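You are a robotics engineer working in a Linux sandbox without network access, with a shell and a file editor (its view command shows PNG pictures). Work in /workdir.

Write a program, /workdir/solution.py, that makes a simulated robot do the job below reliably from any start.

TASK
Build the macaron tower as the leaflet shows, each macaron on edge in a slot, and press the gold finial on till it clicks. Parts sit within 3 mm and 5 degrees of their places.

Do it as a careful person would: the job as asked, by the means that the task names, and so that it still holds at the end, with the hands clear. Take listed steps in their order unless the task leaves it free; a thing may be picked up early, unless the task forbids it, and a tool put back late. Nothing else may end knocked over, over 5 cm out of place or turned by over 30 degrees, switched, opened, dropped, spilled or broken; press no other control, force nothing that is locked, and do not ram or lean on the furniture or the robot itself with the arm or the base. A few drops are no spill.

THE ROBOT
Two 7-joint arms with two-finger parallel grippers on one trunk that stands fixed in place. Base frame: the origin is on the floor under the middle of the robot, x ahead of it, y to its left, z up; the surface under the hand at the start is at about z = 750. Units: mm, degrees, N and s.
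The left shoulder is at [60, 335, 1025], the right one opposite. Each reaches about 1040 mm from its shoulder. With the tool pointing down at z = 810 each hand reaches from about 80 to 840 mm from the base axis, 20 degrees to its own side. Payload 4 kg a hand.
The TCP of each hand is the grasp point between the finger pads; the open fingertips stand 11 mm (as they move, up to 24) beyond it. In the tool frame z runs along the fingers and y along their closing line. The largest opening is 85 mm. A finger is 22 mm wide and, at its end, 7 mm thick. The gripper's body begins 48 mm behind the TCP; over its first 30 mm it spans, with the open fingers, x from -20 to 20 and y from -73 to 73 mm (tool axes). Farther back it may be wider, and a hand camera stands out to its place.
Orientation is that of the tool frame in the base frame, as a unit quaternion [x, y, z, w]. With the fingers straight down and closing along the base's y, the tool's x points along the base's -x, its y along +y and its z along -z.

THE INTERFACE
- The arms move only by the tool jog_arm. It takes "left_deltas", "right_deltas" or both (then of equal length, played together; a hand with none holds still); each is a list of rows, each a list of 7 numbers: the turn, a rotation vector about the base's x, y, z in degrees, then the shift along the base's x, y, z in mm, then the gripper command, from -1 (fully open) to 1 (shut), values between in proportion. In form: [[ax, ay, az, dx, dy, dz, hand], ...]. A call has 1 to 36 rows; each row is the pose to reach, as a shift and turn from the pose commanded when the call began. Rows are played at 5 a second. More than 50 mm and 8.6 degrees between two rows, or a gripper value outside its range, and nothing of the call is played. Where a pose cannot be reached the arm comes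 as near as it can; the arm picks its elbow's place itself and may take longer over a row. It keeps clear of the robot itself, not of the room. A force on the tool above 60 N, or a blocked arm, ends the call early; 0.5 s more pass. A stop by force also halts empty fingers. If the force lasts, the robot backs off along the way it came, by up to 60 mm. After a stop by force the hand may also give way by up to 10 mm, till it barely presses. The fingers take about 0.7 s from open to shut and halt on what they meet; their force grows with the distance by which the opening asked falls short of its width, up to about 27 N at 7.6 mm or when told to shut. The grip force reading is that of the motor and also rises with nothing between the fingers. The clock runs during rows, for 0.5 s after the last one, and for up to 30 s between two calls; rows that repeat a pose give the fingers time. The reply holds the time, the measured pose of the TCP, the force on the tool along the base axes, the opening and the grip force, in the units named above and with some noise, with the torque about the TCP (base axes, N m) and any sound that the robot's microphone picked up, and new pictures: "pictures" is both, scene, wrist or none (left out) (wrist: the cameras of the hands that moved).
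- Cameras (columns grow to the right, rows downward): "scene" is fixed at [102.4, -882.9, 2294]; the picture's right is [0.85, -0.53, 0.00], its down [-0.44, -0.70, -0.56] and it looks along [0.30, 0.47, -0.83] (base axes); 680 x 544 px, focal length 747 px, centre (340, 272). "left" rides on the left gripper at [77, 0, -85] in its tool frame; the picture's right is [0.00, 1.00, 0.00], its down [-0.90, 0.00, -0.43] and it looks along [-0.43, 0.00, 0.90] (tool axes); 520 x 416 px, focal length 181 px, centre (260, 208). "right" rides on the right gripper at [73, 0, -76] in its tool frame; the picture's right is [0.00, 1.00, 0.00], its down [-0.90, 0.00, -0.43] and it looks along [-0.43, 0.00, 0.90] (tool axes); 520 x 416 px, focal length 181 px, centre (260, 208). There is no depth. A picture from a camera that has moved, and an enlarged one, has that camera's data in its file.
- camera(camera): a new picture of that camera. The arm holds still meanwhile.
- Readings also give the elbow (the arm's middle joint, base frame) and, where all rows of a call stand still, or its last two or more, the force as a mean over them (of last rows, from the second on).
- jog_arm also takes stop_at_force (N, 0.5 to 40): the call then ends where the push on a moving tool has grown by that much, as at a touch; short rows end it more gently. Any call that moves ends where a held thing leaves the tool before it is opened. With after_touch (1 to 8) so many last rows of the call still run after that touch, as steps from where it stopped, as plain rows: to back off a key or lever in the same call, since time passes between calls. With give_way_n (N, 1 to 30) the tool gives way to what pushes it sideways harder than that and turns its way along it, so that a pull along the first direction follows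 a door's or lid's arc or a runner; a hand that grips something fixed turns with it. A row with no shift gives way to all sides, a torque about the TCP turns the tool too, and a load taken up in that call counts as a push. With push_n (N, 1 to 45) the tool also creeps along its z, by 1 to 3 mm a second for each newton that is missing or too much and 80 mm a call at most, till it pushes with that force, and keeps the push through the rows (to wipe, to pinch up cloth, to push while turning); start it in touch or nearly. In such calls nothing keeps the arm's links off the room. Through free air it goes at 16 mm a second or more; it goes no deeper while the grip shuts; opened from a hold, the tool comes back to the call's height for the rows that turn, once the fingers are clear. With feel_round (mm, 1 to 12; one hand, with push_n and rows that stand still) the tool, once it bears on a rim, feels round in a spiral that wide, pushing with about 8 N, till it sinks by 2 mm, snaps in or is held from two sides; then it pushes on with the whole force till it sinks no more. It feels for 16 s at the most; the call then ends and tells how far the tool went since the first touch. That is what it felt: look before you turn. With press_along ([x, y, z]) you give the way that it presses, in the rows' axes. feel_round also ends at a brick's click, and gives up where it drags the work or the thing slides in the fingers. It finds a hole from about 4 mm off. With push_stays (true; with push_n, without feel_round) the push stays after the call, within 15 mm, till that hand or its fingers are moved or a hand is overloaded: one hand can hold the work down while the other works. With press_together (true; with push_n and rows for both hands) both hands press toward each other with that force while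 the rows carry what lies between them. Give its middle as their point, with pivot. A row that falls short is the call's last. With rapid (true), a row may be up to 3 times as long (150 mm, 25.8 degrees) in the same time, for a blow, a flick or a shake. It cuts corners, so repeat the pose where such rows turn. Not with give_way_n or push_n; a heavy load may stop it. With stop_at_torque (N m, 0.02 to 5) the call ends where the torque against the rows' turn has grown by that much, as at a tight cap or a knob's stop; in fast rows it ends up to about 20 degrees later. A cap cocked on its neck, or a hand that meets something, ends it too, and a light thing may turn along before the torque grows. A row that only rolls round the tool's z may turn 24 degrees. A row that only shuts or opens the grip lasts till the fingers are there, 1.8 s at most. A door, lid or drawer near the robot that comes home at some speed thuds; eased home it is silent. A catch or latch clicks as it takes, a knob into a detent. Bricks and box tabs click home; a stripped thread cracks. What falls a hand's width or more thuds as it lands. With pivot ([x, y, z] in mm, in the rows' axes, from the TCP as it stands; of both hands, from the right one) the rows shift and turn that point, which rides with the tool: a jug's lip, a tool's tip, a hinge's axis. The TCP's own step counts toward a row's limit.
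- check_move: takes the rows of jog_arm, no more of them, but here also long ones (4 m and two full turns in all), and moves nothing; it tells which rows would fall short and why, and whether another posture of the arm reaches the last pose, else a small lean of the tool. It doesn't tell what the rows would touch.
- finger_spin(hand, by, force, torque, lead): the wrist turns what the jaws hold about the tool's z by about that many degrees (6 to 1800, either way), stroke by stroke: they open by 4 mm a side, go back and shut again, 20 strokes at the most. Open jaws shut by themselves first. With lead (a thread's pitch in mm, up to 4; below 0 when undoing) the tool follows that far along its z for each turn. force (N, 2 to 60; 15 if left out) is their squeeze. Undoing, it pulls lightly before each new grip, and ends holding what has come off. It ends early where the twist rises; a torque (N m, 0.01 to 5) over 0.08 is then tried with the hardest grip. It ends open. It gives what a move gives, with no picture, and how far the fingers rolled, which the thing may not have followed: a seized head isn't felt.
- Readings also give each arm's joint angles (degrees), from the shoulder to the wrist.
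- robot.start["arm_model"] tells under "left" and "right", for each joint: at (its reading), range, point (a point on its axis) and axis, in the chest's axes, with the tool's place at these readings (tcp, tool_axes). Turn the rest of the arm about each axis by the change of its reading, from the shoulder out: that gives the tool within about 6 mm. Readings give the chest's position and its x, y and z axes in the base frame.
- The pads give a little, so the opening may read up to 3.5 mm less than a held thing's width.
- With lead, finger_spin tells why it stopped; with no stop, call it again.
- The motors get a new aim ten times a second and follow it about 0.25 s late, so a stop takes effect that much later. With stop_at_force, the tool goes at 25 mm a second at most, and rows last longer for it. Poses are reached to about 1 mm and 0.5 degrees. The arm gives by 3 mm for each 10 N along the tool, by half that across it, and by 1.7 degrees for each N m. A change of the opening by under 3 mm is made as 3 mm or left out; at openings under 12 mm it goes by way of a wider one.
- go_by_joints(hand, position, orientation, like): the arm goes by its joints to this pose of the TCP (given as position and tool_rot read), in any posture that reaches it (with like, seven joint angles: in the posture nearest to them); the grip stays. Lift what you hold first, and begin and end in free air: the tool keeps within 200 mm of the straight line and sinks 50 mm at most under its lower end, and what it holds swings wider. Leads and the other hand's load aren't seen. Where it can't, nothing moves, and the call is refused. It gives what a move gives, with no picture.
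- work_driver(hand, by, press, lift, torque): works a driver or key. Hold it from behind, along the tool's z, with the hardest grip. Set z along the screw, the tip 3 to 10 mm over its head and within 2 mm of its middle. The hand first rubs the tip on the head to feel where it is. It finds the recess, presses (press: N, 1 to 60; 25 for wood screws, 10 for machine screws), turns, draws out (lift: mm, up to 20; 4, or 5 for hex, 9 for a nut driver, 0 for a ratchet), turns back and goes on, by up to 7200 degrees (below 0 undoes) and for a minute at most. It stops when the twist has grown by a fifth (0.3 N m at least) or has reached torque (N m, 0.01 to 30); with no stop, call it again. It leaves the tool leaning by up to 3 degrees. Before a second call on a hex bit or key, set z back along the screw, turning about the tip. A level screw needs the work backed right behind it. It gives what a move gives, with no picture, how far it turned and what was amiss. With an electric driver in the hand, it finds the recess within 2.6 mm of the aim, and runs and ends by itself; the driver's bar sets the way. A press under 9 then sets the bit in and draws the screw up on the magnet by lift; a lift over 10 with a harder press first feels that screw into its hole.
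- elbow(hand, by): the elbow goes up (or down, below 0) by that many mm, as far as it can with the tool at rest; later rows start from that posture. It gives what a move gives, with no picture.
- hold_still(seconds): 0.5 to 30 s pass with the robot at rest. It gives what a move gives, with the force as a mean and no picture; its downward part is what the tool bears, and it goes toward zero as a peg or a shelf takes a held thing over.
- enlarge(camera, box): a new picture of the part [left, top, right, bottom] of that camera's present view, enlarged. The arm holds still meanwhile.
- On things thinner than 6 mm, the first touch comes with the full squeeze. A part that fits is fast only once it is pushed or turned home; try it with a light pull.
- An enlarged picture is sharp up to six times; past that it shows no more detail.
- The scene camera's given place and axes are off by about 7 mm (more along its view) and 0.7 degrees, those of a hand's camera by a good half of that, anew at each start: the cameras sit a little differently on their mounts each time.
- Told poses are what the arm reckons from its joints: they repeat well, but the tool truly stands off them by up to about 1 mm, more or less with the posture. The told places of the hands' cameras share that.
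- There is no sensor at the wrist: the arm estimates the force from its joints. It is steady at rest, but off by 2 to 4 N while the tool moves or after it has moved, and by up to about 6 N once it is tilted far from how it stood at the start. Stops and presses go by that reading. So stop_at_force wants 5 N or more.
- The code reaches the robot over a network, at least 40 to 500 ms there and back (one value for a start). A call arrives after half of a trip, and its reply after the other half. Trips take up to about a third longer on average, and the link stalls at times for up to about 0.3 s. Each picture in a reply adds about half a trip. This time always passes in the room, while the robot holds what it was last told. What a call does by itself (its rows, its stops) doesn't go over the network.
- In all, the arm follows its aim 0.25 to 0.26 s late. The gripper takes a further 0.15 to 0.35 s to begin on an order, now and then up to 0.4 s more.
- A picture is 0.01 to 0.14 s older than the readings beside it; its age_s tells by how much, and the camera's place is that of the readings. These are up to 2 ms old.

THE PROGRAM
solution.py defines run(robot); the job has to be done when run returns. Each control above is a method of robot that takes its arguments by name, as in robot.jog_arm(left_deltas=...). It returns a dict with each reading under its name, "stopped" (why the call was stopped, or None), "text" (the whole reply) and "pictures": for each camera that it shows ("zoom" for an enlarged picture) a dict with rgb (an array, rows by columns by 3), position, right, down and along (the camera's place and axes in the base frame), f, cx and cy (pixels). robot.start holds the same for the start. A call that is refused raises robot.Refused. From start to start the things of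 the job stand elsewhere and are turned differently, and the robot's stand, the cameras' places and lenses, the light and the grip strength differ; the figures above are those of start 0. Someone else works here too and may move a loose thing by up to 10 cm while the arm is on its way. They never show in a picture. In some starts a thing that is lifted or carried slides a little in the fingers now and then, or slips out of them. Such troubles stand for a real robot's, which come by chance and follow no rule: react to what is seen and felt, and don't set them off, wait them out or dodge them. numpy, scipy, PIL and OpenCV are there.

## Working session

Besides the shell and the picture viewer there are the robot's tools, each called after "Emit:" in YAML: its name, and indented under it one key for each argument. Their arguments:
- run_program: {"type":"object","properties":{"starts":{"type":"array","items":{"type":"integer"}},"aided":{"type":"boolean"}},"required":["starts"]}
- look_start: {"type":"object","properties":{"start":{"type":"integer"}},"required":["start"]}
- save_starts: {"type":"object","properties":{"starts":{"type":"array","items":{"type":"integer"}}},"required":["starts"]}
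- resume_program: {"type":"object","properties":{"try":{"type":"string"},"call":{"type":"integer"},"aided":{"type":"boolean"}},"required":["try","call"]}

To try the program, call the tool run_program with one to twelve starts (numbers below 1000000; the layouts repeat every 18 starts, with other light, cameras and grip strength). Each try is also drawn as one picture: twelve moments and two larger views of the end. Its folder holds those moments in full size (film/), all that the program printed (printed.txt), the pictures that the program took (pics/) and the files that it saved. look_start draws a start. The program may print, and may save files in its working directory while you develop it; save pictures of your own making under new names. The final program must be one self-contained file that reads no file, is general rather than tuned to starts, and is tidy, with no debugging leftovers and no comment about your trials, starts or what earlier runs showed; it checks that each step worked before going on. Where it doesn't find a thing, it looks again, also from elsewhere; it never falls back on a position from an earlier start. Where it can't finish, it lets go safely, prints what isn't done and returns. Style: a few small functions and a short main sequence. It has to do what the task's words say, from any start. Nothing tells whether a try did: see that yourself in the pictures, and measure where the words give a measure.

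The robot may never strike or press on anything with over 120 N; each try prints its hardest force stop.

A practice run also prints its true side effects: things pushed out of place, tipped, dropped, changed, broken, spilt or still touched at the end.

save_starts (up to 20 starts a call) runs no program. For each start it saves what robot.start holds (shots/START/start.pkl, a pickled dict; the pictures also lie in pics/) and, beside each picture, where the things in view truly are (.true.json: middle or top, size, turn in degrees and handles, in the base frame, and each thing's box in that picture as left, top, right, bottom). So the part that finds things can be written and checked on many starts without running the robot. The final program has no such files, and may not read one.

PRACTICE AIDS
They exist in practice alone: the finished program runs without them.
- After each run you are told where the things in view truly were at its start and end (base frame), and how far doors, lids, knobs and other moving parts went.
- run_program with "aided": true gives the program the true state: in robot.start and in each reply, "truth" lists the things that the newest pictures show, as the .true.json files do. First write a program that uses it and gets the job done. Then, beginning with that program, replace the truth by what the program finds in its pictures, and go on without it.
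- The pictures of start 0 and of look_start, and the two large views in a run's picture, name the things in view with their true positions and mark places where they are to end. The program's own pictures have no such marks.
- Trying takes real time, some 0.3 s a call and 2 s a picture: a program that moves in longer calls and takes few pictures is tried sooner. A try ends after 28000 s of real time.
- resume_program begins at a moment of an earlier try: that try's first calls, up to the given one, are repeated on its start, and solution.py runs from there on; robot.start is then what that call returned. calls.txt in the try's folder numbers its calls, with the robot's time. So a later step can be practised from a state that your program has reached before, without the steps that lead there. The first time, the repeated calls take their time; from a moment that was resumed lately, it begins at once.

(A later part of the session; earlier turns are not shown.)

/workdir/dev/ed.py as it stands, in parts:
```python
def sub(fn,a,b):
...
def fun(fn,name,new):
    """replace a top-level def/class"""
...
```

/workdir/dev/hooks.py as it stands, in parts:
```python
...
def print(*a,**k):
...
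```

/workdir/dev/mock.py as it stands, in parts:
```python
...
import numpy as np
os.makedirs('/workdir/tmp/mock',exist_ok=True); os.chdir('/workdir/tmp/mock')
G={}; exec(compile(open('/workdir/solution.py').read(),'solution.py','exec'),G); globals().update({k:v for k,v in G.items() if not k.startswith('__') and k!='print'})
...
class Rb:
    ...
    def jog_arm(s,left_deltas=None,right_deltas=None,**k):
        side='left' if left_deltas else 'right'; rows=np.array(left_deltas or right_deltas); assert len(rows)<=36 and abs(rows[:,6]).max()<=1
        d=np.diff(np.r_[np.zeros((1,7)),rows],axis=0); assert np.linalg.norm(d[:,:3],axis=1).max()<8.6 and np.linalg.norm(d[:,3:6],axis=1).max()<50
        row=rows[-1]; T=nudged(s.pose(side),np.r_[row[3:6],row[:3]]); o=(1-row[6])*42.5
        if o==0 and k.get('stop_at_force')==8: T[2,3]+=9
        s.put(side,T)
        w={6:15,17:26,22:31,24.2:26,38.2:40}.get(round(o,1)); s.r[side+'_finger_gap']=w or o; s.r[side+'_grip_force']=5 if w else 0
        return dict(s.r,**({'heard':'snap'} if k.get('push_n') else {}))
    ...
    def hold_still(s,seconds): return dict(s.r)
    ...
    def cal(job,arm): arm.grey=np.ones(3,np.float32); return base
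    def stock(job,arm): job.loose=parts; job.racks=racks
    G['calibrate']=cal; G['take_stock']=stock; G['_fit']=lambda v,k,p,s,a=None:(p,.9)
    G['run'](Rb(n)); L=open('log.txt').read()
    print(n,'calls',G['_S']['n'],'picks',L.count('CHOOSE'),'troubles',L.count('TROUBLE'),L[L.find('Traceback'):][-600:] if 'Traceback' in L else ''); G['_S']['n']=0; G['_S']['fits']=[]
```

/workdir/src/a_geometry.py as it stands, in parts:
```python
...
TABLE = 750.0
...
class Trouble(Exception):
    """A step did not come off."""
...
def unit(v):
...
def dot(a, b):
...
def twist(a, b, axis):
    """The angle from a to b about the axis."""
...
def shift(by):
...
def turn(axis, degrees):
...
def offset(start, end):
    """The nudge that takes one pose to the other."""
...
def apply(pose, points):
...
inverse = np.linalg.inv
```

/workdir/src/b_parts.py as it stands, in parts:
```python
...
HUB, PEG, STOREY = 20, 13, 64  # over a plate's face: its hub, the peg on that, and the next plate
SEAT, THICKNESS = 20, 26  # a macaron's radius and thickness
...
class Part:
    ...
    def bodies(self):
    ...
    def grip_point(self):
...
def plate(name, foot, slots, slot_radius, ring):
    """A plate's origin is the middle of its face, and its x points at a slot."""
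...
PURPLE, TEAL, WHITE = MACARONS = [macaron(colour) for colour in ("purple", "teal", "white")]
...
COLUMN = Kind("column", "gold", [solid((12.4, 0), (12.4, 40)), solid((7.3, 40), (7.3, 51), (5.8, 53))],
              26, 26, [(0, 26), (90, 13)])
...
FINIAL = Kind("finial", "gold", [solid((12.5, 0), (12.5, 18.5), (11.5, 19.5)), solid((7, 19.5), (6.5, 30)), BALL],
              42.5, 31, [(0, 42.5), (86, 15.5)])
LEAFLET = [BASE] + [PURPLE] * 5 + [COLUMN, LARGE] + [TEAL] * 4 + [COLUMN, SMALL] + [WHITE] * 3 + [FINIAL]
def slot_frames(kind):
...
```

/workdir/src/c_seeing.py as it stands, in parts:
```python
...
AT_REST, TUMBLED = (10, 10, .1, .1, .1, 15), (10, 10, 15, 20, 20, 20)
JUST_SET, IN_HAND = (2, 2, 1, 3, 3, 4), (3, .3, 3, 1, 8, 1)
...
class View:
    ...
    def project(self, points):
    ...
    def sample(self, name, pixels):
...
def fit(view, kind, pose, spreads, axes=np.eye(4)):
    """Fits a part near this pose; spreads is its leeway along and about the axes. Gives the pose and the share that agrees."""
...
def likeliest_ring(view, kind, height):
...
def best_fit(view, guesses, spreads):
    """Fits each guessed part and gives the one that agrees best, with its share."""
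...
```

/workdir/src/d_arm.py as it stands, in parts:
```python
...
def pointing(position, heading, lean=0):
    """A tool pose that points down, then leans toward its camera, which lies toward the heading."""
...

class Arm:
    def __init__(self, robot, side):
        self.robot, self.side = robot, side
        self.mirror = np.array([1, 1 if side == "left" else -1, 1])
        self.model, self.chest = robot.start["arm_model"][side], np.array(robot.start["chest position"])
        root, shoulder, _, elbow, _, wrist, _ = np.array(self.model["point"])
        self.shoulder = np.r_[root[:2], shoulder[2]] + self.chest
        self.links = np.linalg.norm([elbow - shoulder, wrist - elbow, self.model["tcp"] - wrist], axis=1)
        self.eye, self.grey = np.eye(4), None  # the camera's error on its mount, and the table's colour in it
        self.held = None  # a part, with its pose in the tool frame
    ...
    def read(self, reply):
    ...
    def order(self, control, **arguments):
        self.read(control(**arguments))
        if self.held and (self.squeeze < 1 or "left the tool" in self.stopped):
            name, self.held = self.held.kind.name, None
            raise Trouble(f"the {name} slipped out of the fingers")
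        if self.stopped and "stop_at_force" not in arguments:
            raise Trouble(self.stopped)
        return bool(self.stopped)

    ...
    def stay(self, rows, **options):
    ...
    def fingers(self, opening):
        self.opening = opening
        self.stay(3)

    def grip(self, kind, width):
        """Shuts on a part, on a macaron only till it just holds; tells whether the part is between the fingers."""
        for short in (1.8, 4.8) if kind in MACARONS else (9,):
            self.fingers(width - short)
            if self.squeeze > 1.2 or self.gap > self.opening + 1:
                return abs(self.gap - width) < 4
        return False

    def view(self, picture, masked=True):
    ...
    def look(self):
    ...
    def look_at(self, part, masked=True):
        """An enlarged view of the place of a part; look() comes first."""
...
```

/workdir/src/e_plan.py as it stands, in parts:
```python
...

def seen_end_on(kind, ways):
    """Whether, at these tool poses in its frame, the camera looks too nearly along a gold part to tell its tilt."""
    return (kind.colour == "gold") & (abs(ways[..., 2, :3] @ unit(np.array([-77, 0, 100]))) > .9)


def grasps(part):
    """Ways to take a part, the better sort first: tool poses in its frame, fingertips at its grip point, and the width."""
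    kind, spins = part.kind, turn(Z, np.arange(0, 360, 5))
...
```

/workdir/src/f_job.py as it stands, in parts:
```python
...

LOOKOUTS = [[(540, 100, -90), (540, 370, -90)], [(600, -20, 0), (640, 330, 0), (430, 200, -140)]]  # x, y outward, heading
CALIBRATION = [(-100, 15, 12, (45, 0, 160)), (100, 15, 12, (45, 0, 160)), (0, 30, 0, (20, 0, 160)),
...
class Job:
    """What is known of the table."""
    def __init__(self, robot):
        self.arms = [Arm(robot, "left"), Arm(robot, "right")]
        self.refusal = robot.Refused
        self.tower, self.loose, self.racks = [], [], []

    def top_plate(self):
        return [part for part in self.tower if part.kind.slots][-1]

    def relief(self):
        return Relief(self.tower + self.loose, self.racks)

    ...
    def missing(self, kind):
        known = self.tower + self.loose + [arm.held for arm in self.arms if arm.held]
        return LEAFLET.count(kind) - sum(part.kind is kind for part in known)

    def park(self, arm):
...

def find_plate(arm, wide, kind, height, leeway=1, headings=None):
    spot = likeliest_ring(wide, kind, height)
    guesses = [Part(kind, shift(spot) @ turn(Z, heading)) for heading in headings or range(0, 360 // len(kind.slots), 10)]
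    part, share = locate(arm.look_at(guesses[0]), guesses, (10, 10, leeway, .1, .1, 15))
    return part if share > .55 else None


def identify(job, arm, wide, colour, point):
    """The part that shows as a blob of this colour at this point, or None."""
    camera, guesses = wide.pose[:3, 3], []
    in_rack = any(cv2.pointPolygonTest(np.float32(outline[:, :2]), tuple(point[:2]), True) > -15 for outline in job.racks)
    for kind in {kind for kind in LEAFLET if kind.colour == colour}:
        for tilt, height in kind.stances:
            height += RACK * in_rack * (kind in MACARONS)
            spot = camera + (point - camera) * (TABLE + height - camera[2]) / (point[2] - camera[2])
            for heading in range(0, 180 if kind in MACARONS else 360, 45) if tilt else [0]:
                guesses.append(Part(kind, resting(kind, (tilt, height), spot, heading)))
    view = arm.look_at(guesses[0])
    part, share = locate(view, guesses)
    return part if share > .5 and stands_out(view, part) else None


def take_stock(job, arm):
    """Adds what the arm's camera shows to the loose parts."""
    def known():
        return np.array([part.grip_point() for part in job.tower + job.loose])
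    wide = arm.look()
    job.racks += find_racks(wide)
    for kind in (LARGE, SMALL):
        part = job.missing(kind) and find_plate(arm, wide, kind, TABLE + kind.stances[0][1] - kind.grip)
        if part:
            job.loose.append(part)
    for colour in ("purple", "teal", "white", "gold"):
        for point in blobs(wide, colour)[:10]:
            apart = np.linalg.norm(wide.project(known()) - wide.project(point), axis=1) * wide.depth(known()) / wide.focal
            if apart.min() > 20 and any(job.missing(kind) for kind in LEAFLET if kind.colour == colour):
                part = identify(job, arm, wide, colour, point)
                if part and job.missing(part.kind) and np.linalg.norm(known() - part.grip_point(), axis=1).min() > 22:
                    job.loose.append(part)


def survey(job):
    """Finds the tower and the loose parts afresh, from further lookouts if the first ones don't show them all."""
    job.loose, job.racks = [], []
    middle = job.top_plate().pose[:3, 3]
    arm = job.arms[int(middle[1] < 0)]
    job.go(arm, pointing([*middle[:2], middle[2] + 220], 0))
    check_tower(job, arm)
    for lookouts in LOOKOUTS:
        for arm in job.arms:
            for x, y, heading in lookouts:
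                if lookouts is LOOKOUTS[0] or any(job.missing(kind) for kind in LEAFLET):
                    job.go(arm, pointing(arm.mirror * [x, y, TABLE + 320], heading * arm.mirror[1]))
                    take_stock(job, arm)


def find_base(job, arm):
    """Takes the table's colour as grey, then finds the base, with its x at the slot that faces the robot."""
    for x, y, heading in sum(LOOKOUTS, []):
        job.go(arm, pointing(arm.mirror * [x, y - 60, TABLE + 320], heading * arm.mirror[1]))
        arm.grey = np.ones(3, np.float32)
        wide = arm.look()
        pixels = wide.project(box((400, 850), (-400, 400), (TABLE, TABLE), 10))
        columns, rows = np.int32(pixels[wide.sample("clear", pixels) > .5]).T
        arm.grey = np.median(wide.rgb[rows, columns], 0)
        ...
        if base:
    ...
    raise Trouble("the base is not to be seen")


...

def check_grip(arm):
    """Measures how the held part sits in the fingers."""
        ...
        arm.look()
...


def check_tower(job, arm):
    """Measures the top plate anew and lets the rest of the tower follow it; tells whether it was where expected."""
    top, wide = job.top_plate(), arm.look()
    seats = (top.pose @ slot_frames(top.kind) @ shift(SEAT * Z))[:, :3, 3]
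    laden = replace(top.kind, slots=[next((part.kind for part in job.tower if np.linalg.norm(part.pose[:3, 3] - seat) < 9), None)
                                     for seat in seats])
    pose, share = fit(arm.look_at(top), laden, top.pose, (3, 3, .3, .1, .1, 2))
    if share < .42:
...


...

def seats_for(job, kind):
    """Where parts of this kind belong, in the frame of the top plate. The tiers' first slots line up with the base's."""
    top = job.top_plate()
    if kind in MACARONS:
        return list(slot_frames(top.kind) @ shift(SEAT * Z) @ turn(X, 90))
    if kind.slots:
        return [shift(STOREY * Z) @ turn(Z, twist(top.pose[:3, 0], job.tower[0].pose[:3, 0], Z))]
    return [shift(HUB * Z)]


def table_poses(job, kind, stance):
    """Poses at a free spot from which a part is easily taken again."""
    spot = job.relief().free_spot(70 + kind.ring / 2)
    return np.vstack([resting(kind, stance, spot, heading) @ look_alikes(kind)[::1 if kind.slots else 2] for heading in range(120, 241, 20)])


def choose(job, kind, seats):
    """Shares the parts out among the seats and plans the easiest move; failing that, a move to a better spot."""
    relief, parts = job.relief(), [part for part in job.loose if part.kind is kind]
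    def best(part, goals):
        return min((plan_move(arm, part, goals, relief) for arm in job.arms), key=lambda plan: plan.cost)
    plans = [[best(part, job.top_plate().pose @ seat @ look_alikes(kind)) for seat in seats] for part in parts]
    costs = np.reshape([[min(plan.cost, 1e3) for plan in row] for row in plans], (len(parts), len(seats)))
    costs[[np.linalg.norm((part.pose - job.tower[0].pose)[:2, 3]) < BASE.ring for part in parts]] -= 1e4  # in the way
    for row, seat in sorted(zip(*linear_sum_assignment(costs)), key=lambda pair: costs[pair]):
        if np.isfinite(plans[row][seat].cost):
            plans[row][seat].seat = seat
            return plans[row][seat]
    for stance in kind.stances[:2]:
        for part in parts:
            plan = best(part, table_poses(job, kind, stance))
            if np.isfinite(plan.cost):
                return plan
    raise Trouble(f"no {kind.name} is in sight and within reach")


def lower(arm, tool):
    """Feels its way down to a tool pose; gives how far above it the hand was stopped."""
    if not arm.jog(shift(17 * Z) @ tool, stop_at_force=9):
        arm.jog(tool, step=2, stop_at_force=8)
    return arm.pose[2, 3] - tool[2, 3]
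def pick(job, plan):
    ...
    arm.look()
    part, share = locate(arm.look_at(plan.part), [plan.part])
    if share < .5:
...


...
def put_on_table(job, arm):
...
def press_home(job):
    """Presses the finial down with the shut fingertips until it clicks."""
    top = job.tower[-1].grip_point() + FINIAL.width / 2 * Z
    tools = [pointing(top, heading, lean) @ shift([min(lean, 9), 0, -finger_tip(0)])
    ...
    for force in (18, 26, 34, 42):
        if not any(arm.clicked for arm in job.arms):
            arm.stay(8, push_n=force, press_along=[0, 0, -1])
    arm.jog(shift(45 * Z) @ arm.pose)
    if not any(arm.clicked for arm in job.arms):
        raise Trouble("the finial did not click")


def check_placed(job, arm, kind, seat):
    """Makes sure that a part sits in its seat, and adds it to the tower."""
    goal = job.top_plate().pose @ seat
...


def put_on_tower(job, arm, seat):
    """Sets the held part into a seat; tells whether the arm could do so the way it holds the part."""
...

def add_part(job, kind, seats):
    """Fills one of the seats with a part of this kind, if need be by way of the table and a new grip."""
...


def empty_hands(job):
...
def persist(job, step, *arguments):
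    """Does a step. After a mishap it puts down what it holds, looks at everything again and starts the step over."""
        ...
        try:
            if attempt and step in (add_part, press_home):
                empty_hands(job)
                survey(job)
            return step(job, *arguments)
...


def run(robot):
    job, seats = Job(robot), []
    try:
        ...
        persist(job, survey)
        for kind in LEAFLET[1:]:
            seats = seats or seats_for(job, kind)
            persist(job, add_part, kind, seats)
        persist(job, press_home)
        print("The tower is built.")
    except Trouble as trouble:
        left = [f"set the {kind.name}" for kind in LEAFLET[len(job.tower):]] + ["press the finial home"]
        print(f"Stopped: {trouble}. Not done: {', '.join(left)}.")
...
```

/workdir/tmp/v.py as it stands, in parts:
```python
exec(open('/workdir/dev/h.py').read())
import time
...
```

```bash
cd /workdir && cat > solution.py <<'E'
def run(robot):
    def show(tag,r): print(tag,r['t'],r['left_finger_gap'],r['left_grip_force'],r['left_position'][2],(r.get('stopped') or '')[:12])
    def go(o,n=1):
        r=robot.jog_arm(left_deltas=[[0]*6+[1-2*o/85]]*n); show(f'ask {o}',r); return r
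    def hold(n=2):
        for i in range(n): show('   hold',robot.hold_still(seconds=.5))
    go(24.2); hold(4)
    for o in (25.8,25.4,25,24.6,24.2,24.2):
        go(40); go(o); hold(2)
E
python3 dev/grips.py 025_start16 025_start2 026_start12 2>&1 | tail -30 | cut -c1-200; cat dev/grips.py
```

```text
026_start12 ('131', 'purple', 'right', '0', '0.00', '26', '1.2')  [-0.1 -0.3 0.4 -0 [('25.9', '3.2'), ('25.9', '2.9')] ['0.82'] 
026_start12 ('161', 'purple', 'left', '0', '0.00', '26', '1.2')  [ 0.3 0.1 0.7 0.3 [('25.9', '3.9'), ('25.9', '3.2')] ['0.82'] 
026_start12 ('192', 'purple', 'left', '0', '-0.00', '26', '1.2')  [-0.5 0.1 -0.1 -0 [('25.9', '2.3'), ('25.9', '2.7')] ['0.83'] 
026_start12 ('222', 'purple', 'right', '0', '-0.00', '26', '1.2')  [ 0.1 -0. -0.4 0. [('25.9', '2.9'), ('25.9', '3.0')] ['0.81'] 
026_start12 ('253', 'purple', 'left', '0', '-0.00', '26', '1.2')  [ 0.6 0.2 0.1 -0. [('25.9', '2.7'), ('25.9', '2.8')] ['0.85'] 
026_start12 ('347', 'teal', 'right', '0', '-0.00', '26', '1.2')  [-0. -0. 0.3 -0.2 [('25.6', '4.4'), ('25.6', '4.6')] ['0.82'] 
026_start12 ('378', 'teal', 'left', '0', '0.00', '26', '1.2')  [ 0.2 0. -0.4 -0. [('25.9', '3.0'), ('25.9', '2.7')] ['0.82'] 
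026_start12 ('409', 'teal', 'left', '0', '0.00', '26', '1.2')  [ 0. -0. 0.1 0.2  [('25.9', '2.2'), ('25.9', '2.4')] ['0.82'] 
026_start12 ('439', 'teal', 'right', '0', '0.00', '26', '1.2')  [ 0.5 -0.4 -0. 0. [('25.9', '2.5'), ('25.9', '2.8')] ['0.81'] 
026_start12 ('531', 'white', 'left', '0', '-0.00', '26', '1.2')  [ 0.1 0.5 -0.2 -0 [('25.9', '2.6'), ('25.9', '2.2')] ['0.78'] 
026_start12 ('563', 'white', 'right', '0', '0.00', '26', '1.2')  [ 0.2 -0. -0.1 -0 [('25.9', '2.7'), ('25.9', '3.3')] ['0.69'] 
026_start12 ('594', 'white', 'right', '0', '0.00', '26', '1.2')  [ 0.1 -0.2 0.4 -0 [('25.9', '2.4'), ('25.9', '2.5')] ['0.78'] 
import re,sys,glob
for run in sys.argv[1:]:
    L=open(f'runs/{run}/log.txt').read().split('\n')
    for i,l in enumerate(L):
        if ' CHOOSE ' in l and 'macaron' in l:
            m=re.search(r'#(\d+) CHOOSE (\w+) macaron (\w+).*lean (\d+) camz (\S+).*width (\S+) depth (\S+)',l)
            out=[]
            for j in range(i+1,min(i+30,len(L))):
                if 'LOWER' in L[j]:
                    off=L[j].split('off')[1].split('cpu')[0]
                    for k in (1,2):
                        g=re.search(r'gap (\S+) (\S+)',L[j+k]); out.append(g.groups() if g else None)
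                    s=[re.search(r'check_grip (\S+)',x).group(1) for x in L[j:j+8] if 'FIT check_grip' in x][:1]
                    print(run,m.groups(),re.sub(' +',' ',off)[:18],out,s, 'LEFT' if 'left the tool' in ' '.join(L[j:j+20]) else ''); break
```

Emit:
resume_program:
  try: "026_start13"
  call: 131
  aided: true

```text
start 13: the program ran to its end; ended at 205 s after 29 calls; force stops 0; side effects: none; picture: runs/027_start13/film.png
truly, at the start (base frame, mm): tower base middle [723.0, 44.0, 773.0], turned -94.0 degrees; tower column middle [742.0, 446.0, 776.0], turned -145.0 degrees; large tier middle [769.0, 264.0, 768.0], turned -73.0 degrees; tower column middle [456.0, -285.0, 776.0], turned -122.0 degrees; small tier middle [800.0, -151.0, 768.0], turned 173.0 degrees; purple macaron middle [498.0, 237.0, 780.0], turned -5.0 degrees; purple macaron middle [604.0, -193.0, 780.0], turned 3.0 degrees; purple macaron middle [562.0, 115.0, 780.0], turned -5.0 degrees; purple macaron middle [675.0, -132.0, 780.0], turned 3.0 degrees; purple macaron middle [489.0, 121.0, 780.0], turned -5.0 degrees; teal macaron middle [678.0, -190.0, 780.0], turned 3.0 degrees; teal macaron middle [494.0, 179.0, 780.0], turned -5.0 degrees; teal macaron middle [572.0, 230.0, 780.0], turned -5.0 degrees; teal macaron middle [607.0, -251.0, 780.0], turned 3.0 degrees; white macaron middle [601.0, -136.0, 780.0], turned 3.0 degrees; white macaron middle [567.0, 173.0, 780.0], turned -5.0 degrees
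truly, at the end (base frame, mm): tower base middle [723.0, 44.0, 773.0], turned -94.0 degrees; large tier middle [769.0, 264.0, 768.0], turned -73.0 degrees; tower column middle [456.0, -285.0, 776.0], turned -122.0 degrees; small tier middle [800.0, -151.0, 768.0], turned 173.0 degrees; purple macaron middle [498.0, 236.0, 780.0], turned -5.0 degrees; purple macaron middle [604.0, -193.0, 780.0], turned 3.0 degrees; purple macaron middle [562.0, 115.0, 780.0], turned -5.0 degrees; purple macaron middle [675.0, -132.0, 780.0], turned 3.0 degrees; purple macaron middle [489.0, 121.0, 780.0], turned -5.0 degrees; teal macaron middle [678.0, -190.0, 780.0], turned 3.0 degrees; teal macaron middle [494.0, 179.0, 780.0], turned -5.0 degrees; teal macaron middle [572.0, 230.0, 780.0], turned -5.0 degrees; teal macaron middle [607.0, -251.0, 780.0], turned 3.0 degrees; white macaron middle [601.0, -136.0, 780.0], turned 3.0 degrees; white macaron middle [567.0, 173.0, 780.0], turned -5.0 degrees; white macaron middle [681.0, -248.0, 780.0], turned 3.0 degrees
ask 24.2 172.3 24.2 0.1 802.1 
   hold 173.4 24.6 0.0 802.1 
   hold 174.5 24.6 0.0 802.1 
   hold 175.7 24.6 0.1 802.1 
   hold 176.8 24.6 0.1 802.1 
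ask 40 178.1 40.6 0.0 802.1 
ask 25.8 179.3 25.7 0.0 802.1 
   hold 180.4 25.7 0.0 802.1 
   hold 181.6 25.7 0.0 802.1 
ask 40 182.8 40.6 0.1 802.1 
ask 25.4 184.0 25.7 0.1 802.1 
   hold 185.2 25.7 0.1 802.1 
   hold 186.3 25.7 0.0 802.1 
ask 40 187.5 40.6 0.0 802.1 
ask 25 189.0 25.7 0.0 802.1 
   hold 190.1 25.7 0.2 802.1 
   hold 191.3 25.7 0.0 802.1 
ask 40 192.6 40.6 0.1 802.1 
ask 24.6 193.8 24.6 0.0 802.1 
   hold 195.0 24.6 0.0 802.1 
   hold 196.1 24.6 0.1 802.1 
ask 40 197.3 40.6 0.0 802.1 
ask 24.2 198.5 24.6 0.1 802.1 
   hold 199.7 24.6 0.1 802.1 
   hold 200.8 24.6 0.0 802.1 
ask 40 202.1 40.6 0.0 802.1 
ask 24.2 203.1 24.6 0.0 802.1 
   hold 204.2 24.6 0.2 802.1 
   hold 205.4 24.6 0.1 802.1
```

```bash
cd /workdir && cat > solution.py <<'E'
def run(robot):
    out=[]
    def show(tag,r): out.append(f"{tag} {r['left_finger_gap']}/{r['left_grip_force']} {(r.get('stopped') or '')[:7]}")
    def go(o,n=1):
        r=robot.jog_arm(left_deltas=[[0]*6+[1-2*o/85]]*n); show(f'ask {o} t={r["t"]}',r); return r
    def hold(n=2):
        for i in range(n): show('',robot.hold_still(seconds=.5))
    for o in (27,26.5,26,25.6,25.2,24.9,24.6,24.2,23.8,23.4):
        go(o); hold(2); go(34); print(' '.join(out)); out.clear()
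E
grep -h -E "gap (3[0-9]|4[0-9]|5[0-9])\." runs/026_start12/log.txt | grep -oE "jog [lr].*gap [0-9.]+" | awk '{print $2,$NF}' | sort | uniq -c | sort -k1nr | head -12
```

```text
     29 l 37.6
     28 r 37.6
     15 l 40.4
     11 r 40.4
     10 r 40.8
      9 l 40.8
      9 r 42.8
      8 r 31.2
      7 r 40.0
      6 r 30.8
      4 l 40.0
      4 r 44.9
```

Emit:
resume_program:
  try: "026_start13"
  call: 131

```text
start 13: the program ran to its end; ended at 220 s after 40 calls; force stops 0; side effects: none; picture: runs/028_start13/film.png
truly, at the start (base frame, mm): tower base middle [723.0, 44.0, 773.0], turned -94.0 degrees; tower column middle [742.0, 446.0, 776.0], turned -145.0 degrees; large tier middle [769.0, 264.0, 768.0], turned -73.0 degrees; tower column middle [456.0, -285.0, 776.0], turned -122.0 degrees; small tier middle [800.0, -151.0, 768.0], turned 173.0 degrees; purple macaron middle [498.0, 237.0, 780.0], turned -5.0 degrees; purple macaron middle [604.0, -193.0, 780.0], turned 3.0 degrees; purple macaron middle [562.0, 115.0, 780.0], turned -5.0 degrees; purple macaron middle [675.0, -132.0, 780.0], turned 3.0 degrees; purple macaron middle [489.0, 121.0, 780.0], turned -5.0 degrees; teal macaron middle [678.0, -190.0, 780.0], turned 3.0 degrees; teal macaron middle [494.0, 179.0, 780.0], turned -5.0 degrees; teal macaron middle [572.0, 230.0, 780.0], turned -5.0 degrees; teal macaron middle [607.0, -251.0, 780.0], turned 3.0 degrees; white macaron middle [601.0, -136.0, 780.0], turned 3.0 degrees; white macaron middle [567.0, 173.0, 780.0], turned -5.0 degrees
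truly, at the end (base frame, mm): tower base middle [723.0, 44.0, 773.0], turned -94.0 degrees; tower column middle [456.0, -285.0, 776.0], turned -122.0 degrees; small tier middle [800.0, -151.0, 768.0], turned 173.0 degrees; purple macaron middle [498.0, 236.0, 780.0], turned -5.0 degrees; purple macaron middle [604.0, -193.0, 780.0], turned 3.0 degrees; purple macaron middle [562.0, 115.0, 780.0], turned -5.0 degrees; purple macaron middle [675.0, -132.0, 780.0], turned 3.0 degrees; purple macaron middle [489.0, 121.0, 780.0], turned -5.0 degrees; teal macaron middle [678.0, -190.0, 780.0], turned 3.0 degrees; teal macaron middle [494.0, 179.0, 780.0], turned -5.0 degrees; teal macaron middle [572.0, 230.0, 780.0], turned -5.0 degrees; teal macaron middle [607.0, -251.0, 780.0], turned 3.0 degrees; white macaron middle [601.0, -136.0, 780.0], turned 3.0 degrees; white macaron middle [567.0, 173.0, 780.0], turned -5.0 degrees; white macaron middle [681.0, -248.0, 780.0], turned 3.0 degrees; tower finial middle [887.0, -364.0, 765.0], turned 92.0 degrees
ask 27 t=171.3 27.7/0.1   27.7/0.0   27.7/0.0  ask 34 t=174.8 34.3/0.1 
ask 26.5 t=176.0 26.5/0.1   26.5/0.0   26.5/0.0  ask 34 t=179.6 34.3/0.0 
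ask 26 t=180.8 26.1/1.1   26.1/0.8   26.1/1.5  ask 34 t=184.3 33.9/0.1 
ask 25.6 t=185.6 26.1/0.3   26.1/0.4   26.1/0.4  ask 34 t=189.1 33.9/0.2 
ask 25.2 t=190.3 25.7/2.8   25.7/3.1   25.7/2.7  ask 34 t=193.8 33.5/0.0 
ask 24.9 t=194.9 25.7/4.1   25.7/3.7   25.7/3.3  ask 34 t=198.4 34.3/0.1 
ask 24.6 t=199.5 25.7/4.0   25.7/4.1   25.7/3.9  ask 34 t=202.8 34.3/0.2 
ask 24.2 t=205.3 25.7/5.8   25.7/4.9   25.7/5.6  ask 34 t=209.2 33.9/0.0 
ask 23.8 t=211.3 25.7/5.5   25.7/6.1   25.7/5.9  ask 34 t=214.8 33.9/0.0 
ask 23.4 t=216.0 25.4/8.1   25.4/7.8   25.4/7.8  ask 34 t=219.5 33.9/0.0
```

```bash
cd /workdir && cat > solution.py <<'E'
import numpy as np
def run(robot):
    S=dict(r=robot.start,o=40); rng=np.random.default_rng(0)
    def jog(d,o,n=1):
        rows=[[0,0,0,*(np.array(d)*(i+1)/n),1-2*o/85] for i in range(n)]
        S['r']=r=robot.jog_arm(left_deltas=rows); return r
    def to(p,n=3): jog(np.array(p)-S['r']['left_position'],40,n)
    spots=[(498,237),(494,179),(489,121),(562,115),(567,173),(572,230)]
    protos=[(28,24.6),(24.2,),(25,),(28,24.2),(24.6,),(24.2,)]
    for (x,y),proto in zip(spots,protos):
        p=S['r']['left_position']; to([p[0],p[1],850]); to([x,y,850],4); to([x,y,802],5); out=[]
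        for i in range(14):
            to([x,y+(-1)**i*.9,802],1); t=S['r']['t']
            for o in proto: r=jog([0,0,0],o)
            out.append(f"{r['left_finger_gap']}/{r['left_grip_force']}/{r['t']-t:.1f}"+('!' if r.get('stopped') else ''))
            jog([0,0,0],40)
            if r['left_finger_gap']<25 and r['left_grip_force']<1: break
        print(proto,' '.join(out))
E
```

```text
(no output)
```

Emit:
resume_program:
  try: "026_start13"
  call: 131

```text
start 13: the program ran to its end; ended at 415 s after 205 calls; force stops 0; side effects: none; picture: runs/029_start13/film.png
truly, at the start (base frame, mm): tower base middle [723.0, 44.0, 773.0], turned -94.0 degrees; tower column middle [742.0, 446.0, 776.0], turned -145.0 degrees; large tier middle [769.0, 264.0, 768.0], turned -73.0 degrees; tower column middle [456.0, -285.0, 776.0], turned -122.0 degrees; small tier middle [800.0, -151.0, 768.0], turned 173.0 degrees; purple macaron middle [498.0, 237.0, 780.0], turned -5.0 degrees; purple macaron middle [604.0, -193.0, 780.0], turned 3.0 degrees; purple macaron middle [562.0, 115.0, 780.0], turned -5.0 degrees; purple macaron middle [675.0, -132.0, 780.0], turned 3.0 degrees; purple macaron middle [489.0, 121.0, 780.0], turned -5.0 degrees; teal macaron middle [678.0, -190.0, 780.0], turned 3.0 degrees; teal macaron middle [494.0, 179.0, 780.0], turned -5.0 degrees; teal macaron middle [572.0, 230.0, 780.0], turned -5.0 degrees; teal macaron middle [607.0, -251.0, 780.0], turned 3.0 degrees; white macaron middle [601.0, -136.0, 780.0], turned 3.0 degrees; white macaron middle [567.0, 173.0, 780.0], turned -5.0 degrees
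truly, at the end (base frame, mm): tower base middle [723.0, 44.0, 773.0], turned -94.0 degrees; tower column middle [456.0, -285.0, 776.0], turned -122.0 degrees; small tier middle [800.0, -151.0, 768.0], turned 173.0 degrees; purple macaron middle [498.0, 237.0, 780.0], turned -5.0 degrees; purple macaron middle [604.0, -193.0, 780.0], turned 3.0 degrees; purple macaron middle [562.0, 114.0, 780.0], turned -5.0 degrees; purple macaron middle [675.0, -132.0, 780.0], turned 3.0 degrees; purple macaron middle [489.0, 121.0, 780.0], turned -5.0 degrees; teal macaron middle [678.0, -190.0, 780.0], turned 3.0 degrees; teal macaron middle [493.0, 180.0, 780.0], turned -5.0 degrees; teal macaron middle [572.0, 229.0, 780.0], turned -5.0 degrees; teal macaron middle [607.0, -251.0, 780.0], turned 3.0 degrees; white macaron middle [601.0, -136.0, 780.0], turned 3.0 degrees; white macaron middle [567.0, 172.0, 780.0], turned -5.0 degrees; white macaron middle [681.0, -248.0, 780.0], turned 3.0 degrees; tower finial middle [887.0, -364.0, 765.0], turned 92.0 degrees
(28, 24.6) 26.1/4.2/2.6 25.7/4.4/2.8 25.7/4.5/2.6 25.7/4.8/2.5 25.7/4.1/2.6 25.7/3.9/2.6 25.7/4.2/2.6 25.7/4.6/2.5 25.7/4.4/2.6 25.7/4.7/2.7 25.7/4.4/2.6 25.7/4.0/2.6 25.7/4.2/2.8 25.7/4.0/2.6
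(24.2,) 25.7/6.5/1.9 25.7/5.3/1.3 25.7/15.9/1.3 25.7/15.6/1.3 25.7/16.3/1.3 22.6/7.5/2.1 23.8/0.1/1.4
(25,) 25.7/3.5/1.3 25.7/4.0/1.3 26.1/0.8/1.3 25.7/2.9/1.4 25.7/4.1/1.2 26.1/1.3/1.2 25.7/3.8/1.2 25.7/3.5/1.2 26.1/1.5/1.3 25.7/2.7/1.3 25.7/4.2/1.3 26.1/1.1/1.2 26.1/3.0/1.2 25.7/3.7/1.3
(28, 24.2) 25.7/15.7/2.3 25.7/16.0/2.8 25.0/2.6/2.6 25.0/1.3/2.5 25.0/3.3/2.6 25.0/1.2/2.6 25.0/2.9/2.6 25.0/1.6/2.6 25.0/3.2/2.6 25.0/1.0/2.3 25.0/3.1/2.6 25.0/0.6/2.5 25.0/3.6/2.6 25.4/1.0/2.6
(24.6,) 26.9/1.4/2.2! 24.6/0.1/1.2
(24.2,) 22.6/33.2/2.5! 24.6/0.1/1.2
```

```bash
cd /workdir && cp -r src tmp/src_v16 && cat > tmp/e.py <<'E'
import sys; sys.path.insert(0,'/workdir/dev')
from ed import *
fun('src/c_seeing.py','locate','''
def in_full_view(view, part):
    return view.sample("clear", view.project(part.bodies()[0])).mean() > .9


def locate(view, guesses, leeway=AT_REST, aslant=False):
    """The best fit of a part at rest; or, where that is poor and aslant is set, of one that lies on top of something."""
    part, share = best_fit(view, guesses, leeway)
    if aslant and share < .6:
        tumbled, better = best_fit(view, guesses, TUMBLED)
        other_plate = tumbled.kind.slots and tumbled.pose[2, 2] > np.cos(np.radians(3))  # fits as well, at another height
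        if better > max(share + .15, .6) and TABLE + 8 < tumbled.grip_point()[2] < TABLE + 220 \\
                and in_full_view(view, tumbled) and not other_plate:
            return tumbled, better
    return part, share
''')
sub('src/d_arm.py','''        if self.held and (self.squeeze < 1 or "left the tool" in self.stopped):
            name, self.held = self.held.kind.name, None
            raise Trouble(f"the {name} slipped out of the fingers")
''','''        if self.held and (self.squeeze < 1 or "left the tool" in self.stopped):
            self.check_grip()
''')
sub('src/d_arm.py','''        if self.stopped and "stop_at_force" not in arguments:
''','''        if self.stopped and ("stop_at_force" not in arguments or "left the tool" in self.stopped):
''')
sub('src/d_arm.py','self.stay(3)','self.stay(2)')
sub('src/d_arm.py','''        """Shuts on a part, on a macaron only till it just holds; tells whether the part is between the fingers."""
        for short in (1.8, 4.8) if kind in MACARONS else (9,):
            self.fingers(width - short)
            if self.squeeze > 1.2 or self.gap > self.opening + 1:
                return abs(self.gap - width) < 4
        return False
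''','''        """Shuts on a part; tells whether it is between the fingers. The jaws would crush a macaron that is over
        a millimetre wider than asked, so they come at it again and again, a little closer each time."""
        for short in np.arange(.7, 5, .35) if kind in MACARONS else [9]:
            if kind in MACARONS:
                self.fingers(width - short + 3.5)
            self.fingers(width - short)
            if self.squeeze > 1.9:
                return abs(self.gap - width) < 4.5
        return False

    def check_grip(self):
        """Makes sure that the held part is still there, and measures how it sits in the fingers."""
        kind, pose, share = self.held.kind, self.pose @ self.held.pose, 0
        if not seen_end_on(kind, inverse(self.held.pose)):
            self.look()
            found, share = fit(self.look_at(Part(kind, pose), masked=False), kind, pose, IN_HAND, self.pose)
            slide = offset(pose @ shift(kind.grip * Z), found @ shift(kind.grip * Z))
            if share > .4 and np.linalg.norm(slide) > (3 if kind is COLUMN else 0):
                self.held.pose = inverse(self.pose) @ found
        if self.squeeze < 1 and (share < .5 or kind not in MACARONS):
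            self.held = None
            raise Trouble(f"the {kind.name} slipped out of the fingers")
''')
fun('src/e_plan.py','seen_end_on','')
sub('src/d_arm.py','''class Arm:
''','''def seen_end_on(kind, ways):
    """Whether, at these tool poses in its frame, the camera looks too nearly along a gold part to tell its tilt."""
    return (kind.colour == "gold") & (abs(ways[..., 2, :3] @ unit(np.array([-77, 0, 100]))) > .9)


class Arm:
''')
f='src/f_job.py'
fun(f,'check_grip','')
s=open('/workdir/'+f).read().replace('check_grip(arm)','arm.check_grip()'); open('/workdir/'+f,'w').write(s)
sub(f,'''    def relief(self):''','''    def part_in(self, seat):
        """The part of the tower that sits in this seat of the top plate, or None."""
        place = (self.top_plate().pose @ seat)[:3, 3]
        return next((part for part in self.tower if np.linalg.norm(part.pose[:3, 3] - place) < 9), None)

    def to_do(self):
        """The kinds of the parts that the tower still lacks, in the leaflet's order."""
        kinds = list(LEAFLET)
        for part in self.tower:
            kinds.remove(part.kind)
        return kinds

    def relief(self):''')
sub(f,'''        known = self.tower + self.loose + [arm.held for arm in self.arms if arm.held]
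        return LEAFLET.count(kind) - sum(part.kind is kind for part in known)
''','''        return self.to_do().count(kind) > sum(part.kind is kind for part in self.loose)
''')
fun(f,'find_plate','''
def find_plate(arm, wide, kind, height, leeway=1, headings=None, aslant=False):
    spot = likeliest_ring(wide, kind, height)
    guesses = [Part(kind, shift(spot) @ turn(Z, heading)) for heading in headings or range(0, 360 // len(kind.slots), 10)]
    part, share = locate(arm.look_at(guesses[0]), guesses, (10, 10, leeway, .1, .1, 15), aslant)
    return part if share > .55 else None
''')
sub(f,'def identify(job, arm, wide, colour, point):','def identify(job, arm, wide, colour, point, aslant):')
sub(f,'locate(view, guesses)\n','locate(view, guesses, AT_REST, aslant)\n')
sub(f,'def take_stock(job, arm):','def take_stock(job, arm, aslant):')
sub(f,'kind.stances[0][1] - kind.grip)\n','kind.stances[0][1] - kind.grip, aslant=aslant)\n')
sub(f,'identify(job, arm, wide, colour, point)\n','identify(job, arm, wide, colour, point, aslant)\n')
fun(f,'survey','''
def survey(job):
    """Finds the loose parts afresh. If the first lookouts don't show them all, it searches from more, and for tumbled ones too."""
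    job.loose, job.racks = [], []
    for lookouts, aslant in (LOOKOUTS[:2], False), (LOOKOUTS, True):
        for arm in job.arms:
            for x, y, heading in lookouts:
                if not aslant or any(job.missing(kind) for kind in LEAFLET):
                    job.go(arm, pointing(arm.mirror * [x, y, TABLE + 320], heading * arm.mirror[1]))
                    take_stock(job, arm, aslant)
''')
sub(f,'LOOKOUTS = [[(540, 100, -90), (540, 370, -90)], [(600, -20, 0), (640, 330, 0), (430, 200, -140)]]','LOOKOUTS = [(540, 100, -90), (540, 370, -90), (600, -20, 0), (640, 330, 0), (430, 200, -140)]')
sub(f,'in sum(LOOKOUTS, []):','in LOOKOUTS:')
sub(f,'''    seats = (top.pose @ slot_frames(top.kind) @ shift(SEAT * Z))[:, :3, 3]
    laden = replace(top.kind, slots=[next((part.kind for part in job.tower if np.linalg.norm(part.pose[:3, 3] - seat) < 9), None)
                                     for seat in seats])
''','''    laden = replace(top.kind, slots=[part and part.kind for part in map(job.part_in, seats_for(job, PURPLE))])
''')
fun(f,'seats_for','')
fun(f,'check_placed','')
sub(f,'''def check_tower(job, arm):''','''def seats_for(job, kind):
    """Where parts of this kind belong, in the frame of the top plate. The tiers' first slots line up with the base's."""
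    top = job.top_plate()
    if kind in MACARONS:
        return slot_frames(top.kind) @ shift(SEAT * Z) @ turn(X, 90)
    if kind.slots:
        return [shift(STOREY * Z) @ turn(Z, twist(top.pose[:3, 0], job.tower[0].pose[:3, 0], Z))]
    return [shift(HUB * Z)]


def free_seats(job, kind):
    return [seat for seat in seats_for(job, kind) if not job.part_in(seat)]


def check_seat(job, arm, kind, seat):
    """Adds a part to the tower if the arm's last picture shows it well set in this seat; tells whether it does."""
    goal = job.top_plate().pose @ seat
    pose, share = fit(arm.look_at(Part(kind, goal)), kind, goal, JUST_SET)
    well_set = share > .4 and np.linalg.norm((pose - goal)[:3, 3]) < 5 and dot(pose[:3, 2], goal[:3, 2]) > np.cos(np.radians(6))
    if well_set:
        job.tower.append(Part(kind, goal @ turn(Z, twist(goal[:3, 0], pose[:3, 0], Z) if kind.slots else 0)))
    return well_set


def review_tower(job):
    """Looks whether the next part has come to sit in its seat after all, and whether a macaron has left one."""
    middle = job.top_plate().pose[:3, 3]
    arm = job.arms[int(middle[1] < 0)]
    job.go(arm, pointing([*middle[:2], middle[2] + 220], 0))
    arm.look()
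    for kind in job.to_do()[:1]:
        for seat in free_seats(job, kind):
            check_seat(job, arm, kind, seat)
    check_tower(job, arm)
    for part in filter(None, map(job.part_in, seats_for(job, PURPLE))):
        if fit(arm.look_at(part), part.kind, part.pose, JUST_SET)[1] < .25:
            job.tower.remove(part)


def check_tower(job, arm):''')
sub(f,'''            check_placed(job, arm, kind, seat)
''','''            arm.look()
            if not check_seat(job, arm, kind, seat):
                raise Trouble(f"the {kind.name} is not in its place")
''')
sub(f,'locate(arm.look_at(plan.part), [plan.part])','locate(arm.look_at(plan.part), [plan.part], aslant=True)')
sub(f,'top = job.tower[-1].grip_point() + FINIAL.width / 2 * Z','top = apply(job.top_plate().pose, (HUB + FINIAL.grip + FINIAL.width / 2) * Z)')
fun(f,'add_part','''
def add_part(job, kind):
    """Fills a free seat with a part of this kind, if need be by way of the table and a new grip."""
    seats = free_seats(job, kind)
    for _ in range(3):
        plan = choose(job, kind, seats)
        pick(job, plan)
        if put_on_tower(job, plan.arm, seats[plan.seat]):
            return
        put_on_table(job, plan.arm)
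    raise Trouble(f"the {kind.name} does not go in")


def next_step(job):
    if job.to_do():
        add_part(job, job.to_do()[0])
    else:
        press_home(job)
''')
sub(f,'''            if attempt and step in (add_part, press_home):
                empty_hands(job)
''','''            if attempt and step is next_step:
                empty_hands(job)
                review_tower(job)
''')
sub(f,'''    job, seats = Job(robot), []''','''    job = Job(robot)''')
sub(f,'''        for kind in LEAFLET[1:]:
            seats = seats or seats_for(job, kind)
            persist(job, add_part, kind, seats)
        persist(job, press_home)
''','''        while not job.finished:
            persist(job, next_step)
''')
sub(f,'for kind in LEAFLET[len(job.tower):]]','for kind in job.to_do()]')
sub(f,'''        self.tower, self.loose, self.racks = [], [], []
''','''        self.tower, self.loose, self.racks = [], [], []
        self.finished = False
''')
sub(f,'''    if not any(arm.clicked for arm in job.arms):
        raise Trouble("the finial did not click")
''','''    if not any(arm.clicked for arm in job.arms):
        raise Trouble("the finial did not click")
    job.finished = True
''')
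E
python3 tmp/e.py && sed -i 's/w={6:15,17:26,22:31,24.2:26,38.2:40}/w={6:15,17:26,22:31,25.3:26,39.3:40}/; s/def stock(job,arm)/def stock(job,arm,a)/' dev/mock.py && dev/build.sh && python3 dev/mock.py 2 8 13 2>&1 | grep -v -i warn; grep -h 'FIT check_placed' runs/026_start8/log.txt runs/026_start12/log.txt | cut -c1-170; grep TROUBLE runs/026_start8/log.txt | tail -4
```

```text
1098 solution.py
The tower is built.
2 calls 603 picks 19 troubles 0 
The tower is built.
8 calls 599 picks 19 troubles 0 
The tower is built.
13 calls 604 picks 19 troubles 0 
746s #574 FIT check_placed 0.92 86 d [-0.5  0.4  0.4 -0.1  0.2  0.2] purple macaron [650.7  86.8 784.6] tilt 90.1 az 46 | err [ 0.7 -0.2  0.6] tyaw 136.0 ttilt 90
1149s #893 FIT check_placed 0.91 89 d [ 0.4  0.4  0.3  0.9  0.5 -0.2] purple macaron [637.2   3.2 784.1] tilt 88.8 az 117 | err [0.2 0.2 0.1] tyaw -153.0 ttilt 90
1186s #923 FIT check_placed 0.93 88 d [-0.2  0.4  0.3 -0.2 -0.5 -0.3] purple macaron [730.7  97.8 784.6] tilt 89.6 az -27 | err [-0.3 -0.2  0.6] tyaw 63.0 ttilt 90
1260s #978 FIT check_placed 0.74 88 d [-2.   0.4 -0.3  0.7  0.1  0.6] purple macaron [766.4  24.8 783.5] tilt 90.9 az -98 | err [ 0.4 -0.2 -0.5] tyaw 171.0 ttilt 90
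183s #161 FIT check_placed 0.86 86 d [ 0.6  0.2  0.3  0.1  0.1 -0.2] purple macaron [615.4 -59.8 784.3] tilt 89.8 az 138 | err [-0.6  0.2  0.3] tyaw 48.0 ttilt 90
220s #192 FIT check_placed 0.91 86 d [ 0.4 -1.1  0.3  0.1  0.1 -0.4] purple macaron [670.   60.6 784.6] tilt 90.1 az -6 | err [1.  0.6 0.6] tyaw -96.0 ttilt 90
255s #222 FIT check_placed 0.85 86 d [ 0.2 -0.   0.4  0.6 -0.4 -0.4] purple macaron [598.6  19.9 784.5] tilt 89.1 az 66 | err [ 0.6 -0.1  0.5] tyaw -24.0 ttilt 90
292s #253 FIT check_placed 0.83 94 d [-1.1 -0.5  0.4  0.5  0.1  0.2] purple macaron [728.6   7.1 784.6] tilt 90.7 az -78 | err [-0.4  1.1  0.6] tyaw 12.0 ttilt 90
331s #285 FIT check_placed 0.90 93 d [ 0.2  1.7  0.2  0.1 -0.4  0.4] purple macaron [698.2 -66.5 784.2] tilt 90.5 az -149 | err [1.2 0.5 0.2] tyaw -60.0 ttilt 90
365s #316 FIT check_placed 1.00 49 d [ 0.8  0.2  0.6 -0.3 -0.  -0.7] column [663.3  -8.  811.1] tilt 0.1 az 93 | err [1.3 0.  0.1] tyaw -90.0 ttilt 0
400s #347 FIT check_placed 0.89 208 d [ 0.1 -0.5 -0.5  0.3  0.1 -0.3] large tier [662.6  -8.6 842. ] tilt 0.4 az -81 yaw 156.2 | err [ 0.6 -0.6 -1. ] tyaw -114.0 ttilt 0 
436s #378 FIT check_placed 0.91 87 d [ 0.3  1.6  0.3  0.   0.1 -0.6] teal macaron [639.4 -57.  848. ] tilt 89.9 az 156 | err [-0.6  1.  -0. ] tyaw 66.0 ttilt 90
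472s #409 FIT check_placed 0.91 86 d [ 1.9 -0.4  0.3  0.1 -0.1 -0. ] teal macaron [614.4  13.4 848. ] tilt 89.7 az 66 | err [0.4 0.4 0. ] tyaw -24.0 ttilt 90
504s #439 FIT check_placed 0.88 91 d [-1.9  0.7  0.3  0.2 -0.1  0.4] teal macaron [710.7 -30.5 848. ] tilt 90.4 az -114 | err [ 0.7 -0.5  0. ] tyaw -24.0 ttilt 90
541s #470 FIT check_placed 0.82 92 d [-1.2 -1.2  0.3  0.2  0.4  0.1] teal macaron [682.4  41.  848.2] tilt 90.5 az -24 | err [-0.6  1.   0.2] tyaw 66.0 ttilt 90
580s #500 FIT check_placed 0.90 50 d [ 0.2  1.   0.3 -1.1  0.6  0.1] column [661.5  -7.1 874.4] tilt 1.1 az 59 | err [-0.5  0.9  0.4] tyaw -163.0 ttilt 0
617s #531 FIT check_placed 0.88 196 d [ 0.7 -0.4  0.1  0.  -0.2  0.3] small tier [662.5  -8.5 906.1] tilt 0.3 az -132 yaw 156.4 | err [-0.5  0.5  0.1] tyaw -114.0 ttilt 0
656s #563 FIT check_placed 0.80 86 d [-0.8  1.3  0.2  0.9 -0.4 -0.1] white macaron [626.3   8.6 911.9] tilt 88.8 az 66 | err [ 1.3 -0.4 -0.1] tyaw -24.0 ttilt 90
693s #594 FIT check_placed 0.87 91 d [-1.3  0.7 -0.   1.3  0.5  0.6] white macaron [693.4  16.  911.8] tilt 91.5 az -53 | err [-0.6  1.  -0.2] tyaw 36.0 ttilt 90
728s #624 FIT check_placed 0.84 88 d [ 0.4  0.5  0.3  0.2 -1.5 -0.3] white macaron [667.  -47.5 911.9] tilt 91.5 az -174 | err [ 0.   0.5 -0.1] tyaw 96.0 ttilt 90
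813s #676 FIT check_placed 0.96 82 d [ 0.3  0.6  0.9 -1.6  0.3 -0.2] finial [662.1  -6.4 941.7] tilt 1.4 az 81
1423s #1135 TROUBLE no purple macaron is in sight and within reach
1465s #1175 TROUBLE no purple macaron is in sight and within reach
1507s #1215 TROUBLE no purple macaron is in sight and within reach
1507s #1215 TROUBLE no purple macaron is in sight and within reach
```

```bash
cd /workdir && nproc && cat > dev/sum.py <<'E'
"""summary of runs: python3 dev/sum.py 030"""
import sys,glob,re,collections
for d in sorted(sum([glob.glob(f'/workdir/runs/{a}*') for a in sys.argv[1:]],[]),key=lambda s:(s.split('_')[0],int(s.split('start')[1]))):
    L=open(d+'/log.txt').read().split('\n'); T=[re.sub(r'^\d+s ','',l).replace('TROUBLE ','').replace(' macaron','')[:60] for l in L if 'TROUBLE' in l]
    fm=max([float(m.group(2)) for l in L for m in [re.search(r'gap (2[2-6]\.\d) (\S+)',l)] if m and float(m.group(2))<12]+[0])
    print(d.split('/')[-1],L[-2].split(' ')[:2],'picks',sum('CHOOSE' in l for l in L),'lowers',sum('LOWER' in l for l in L),'refused',sum('REFUSED' in l for l in L),'Fmax',fm,T[:6],'CRASH' if any('Traceback' in l for l in L) else '')
E
```

```text
2
```

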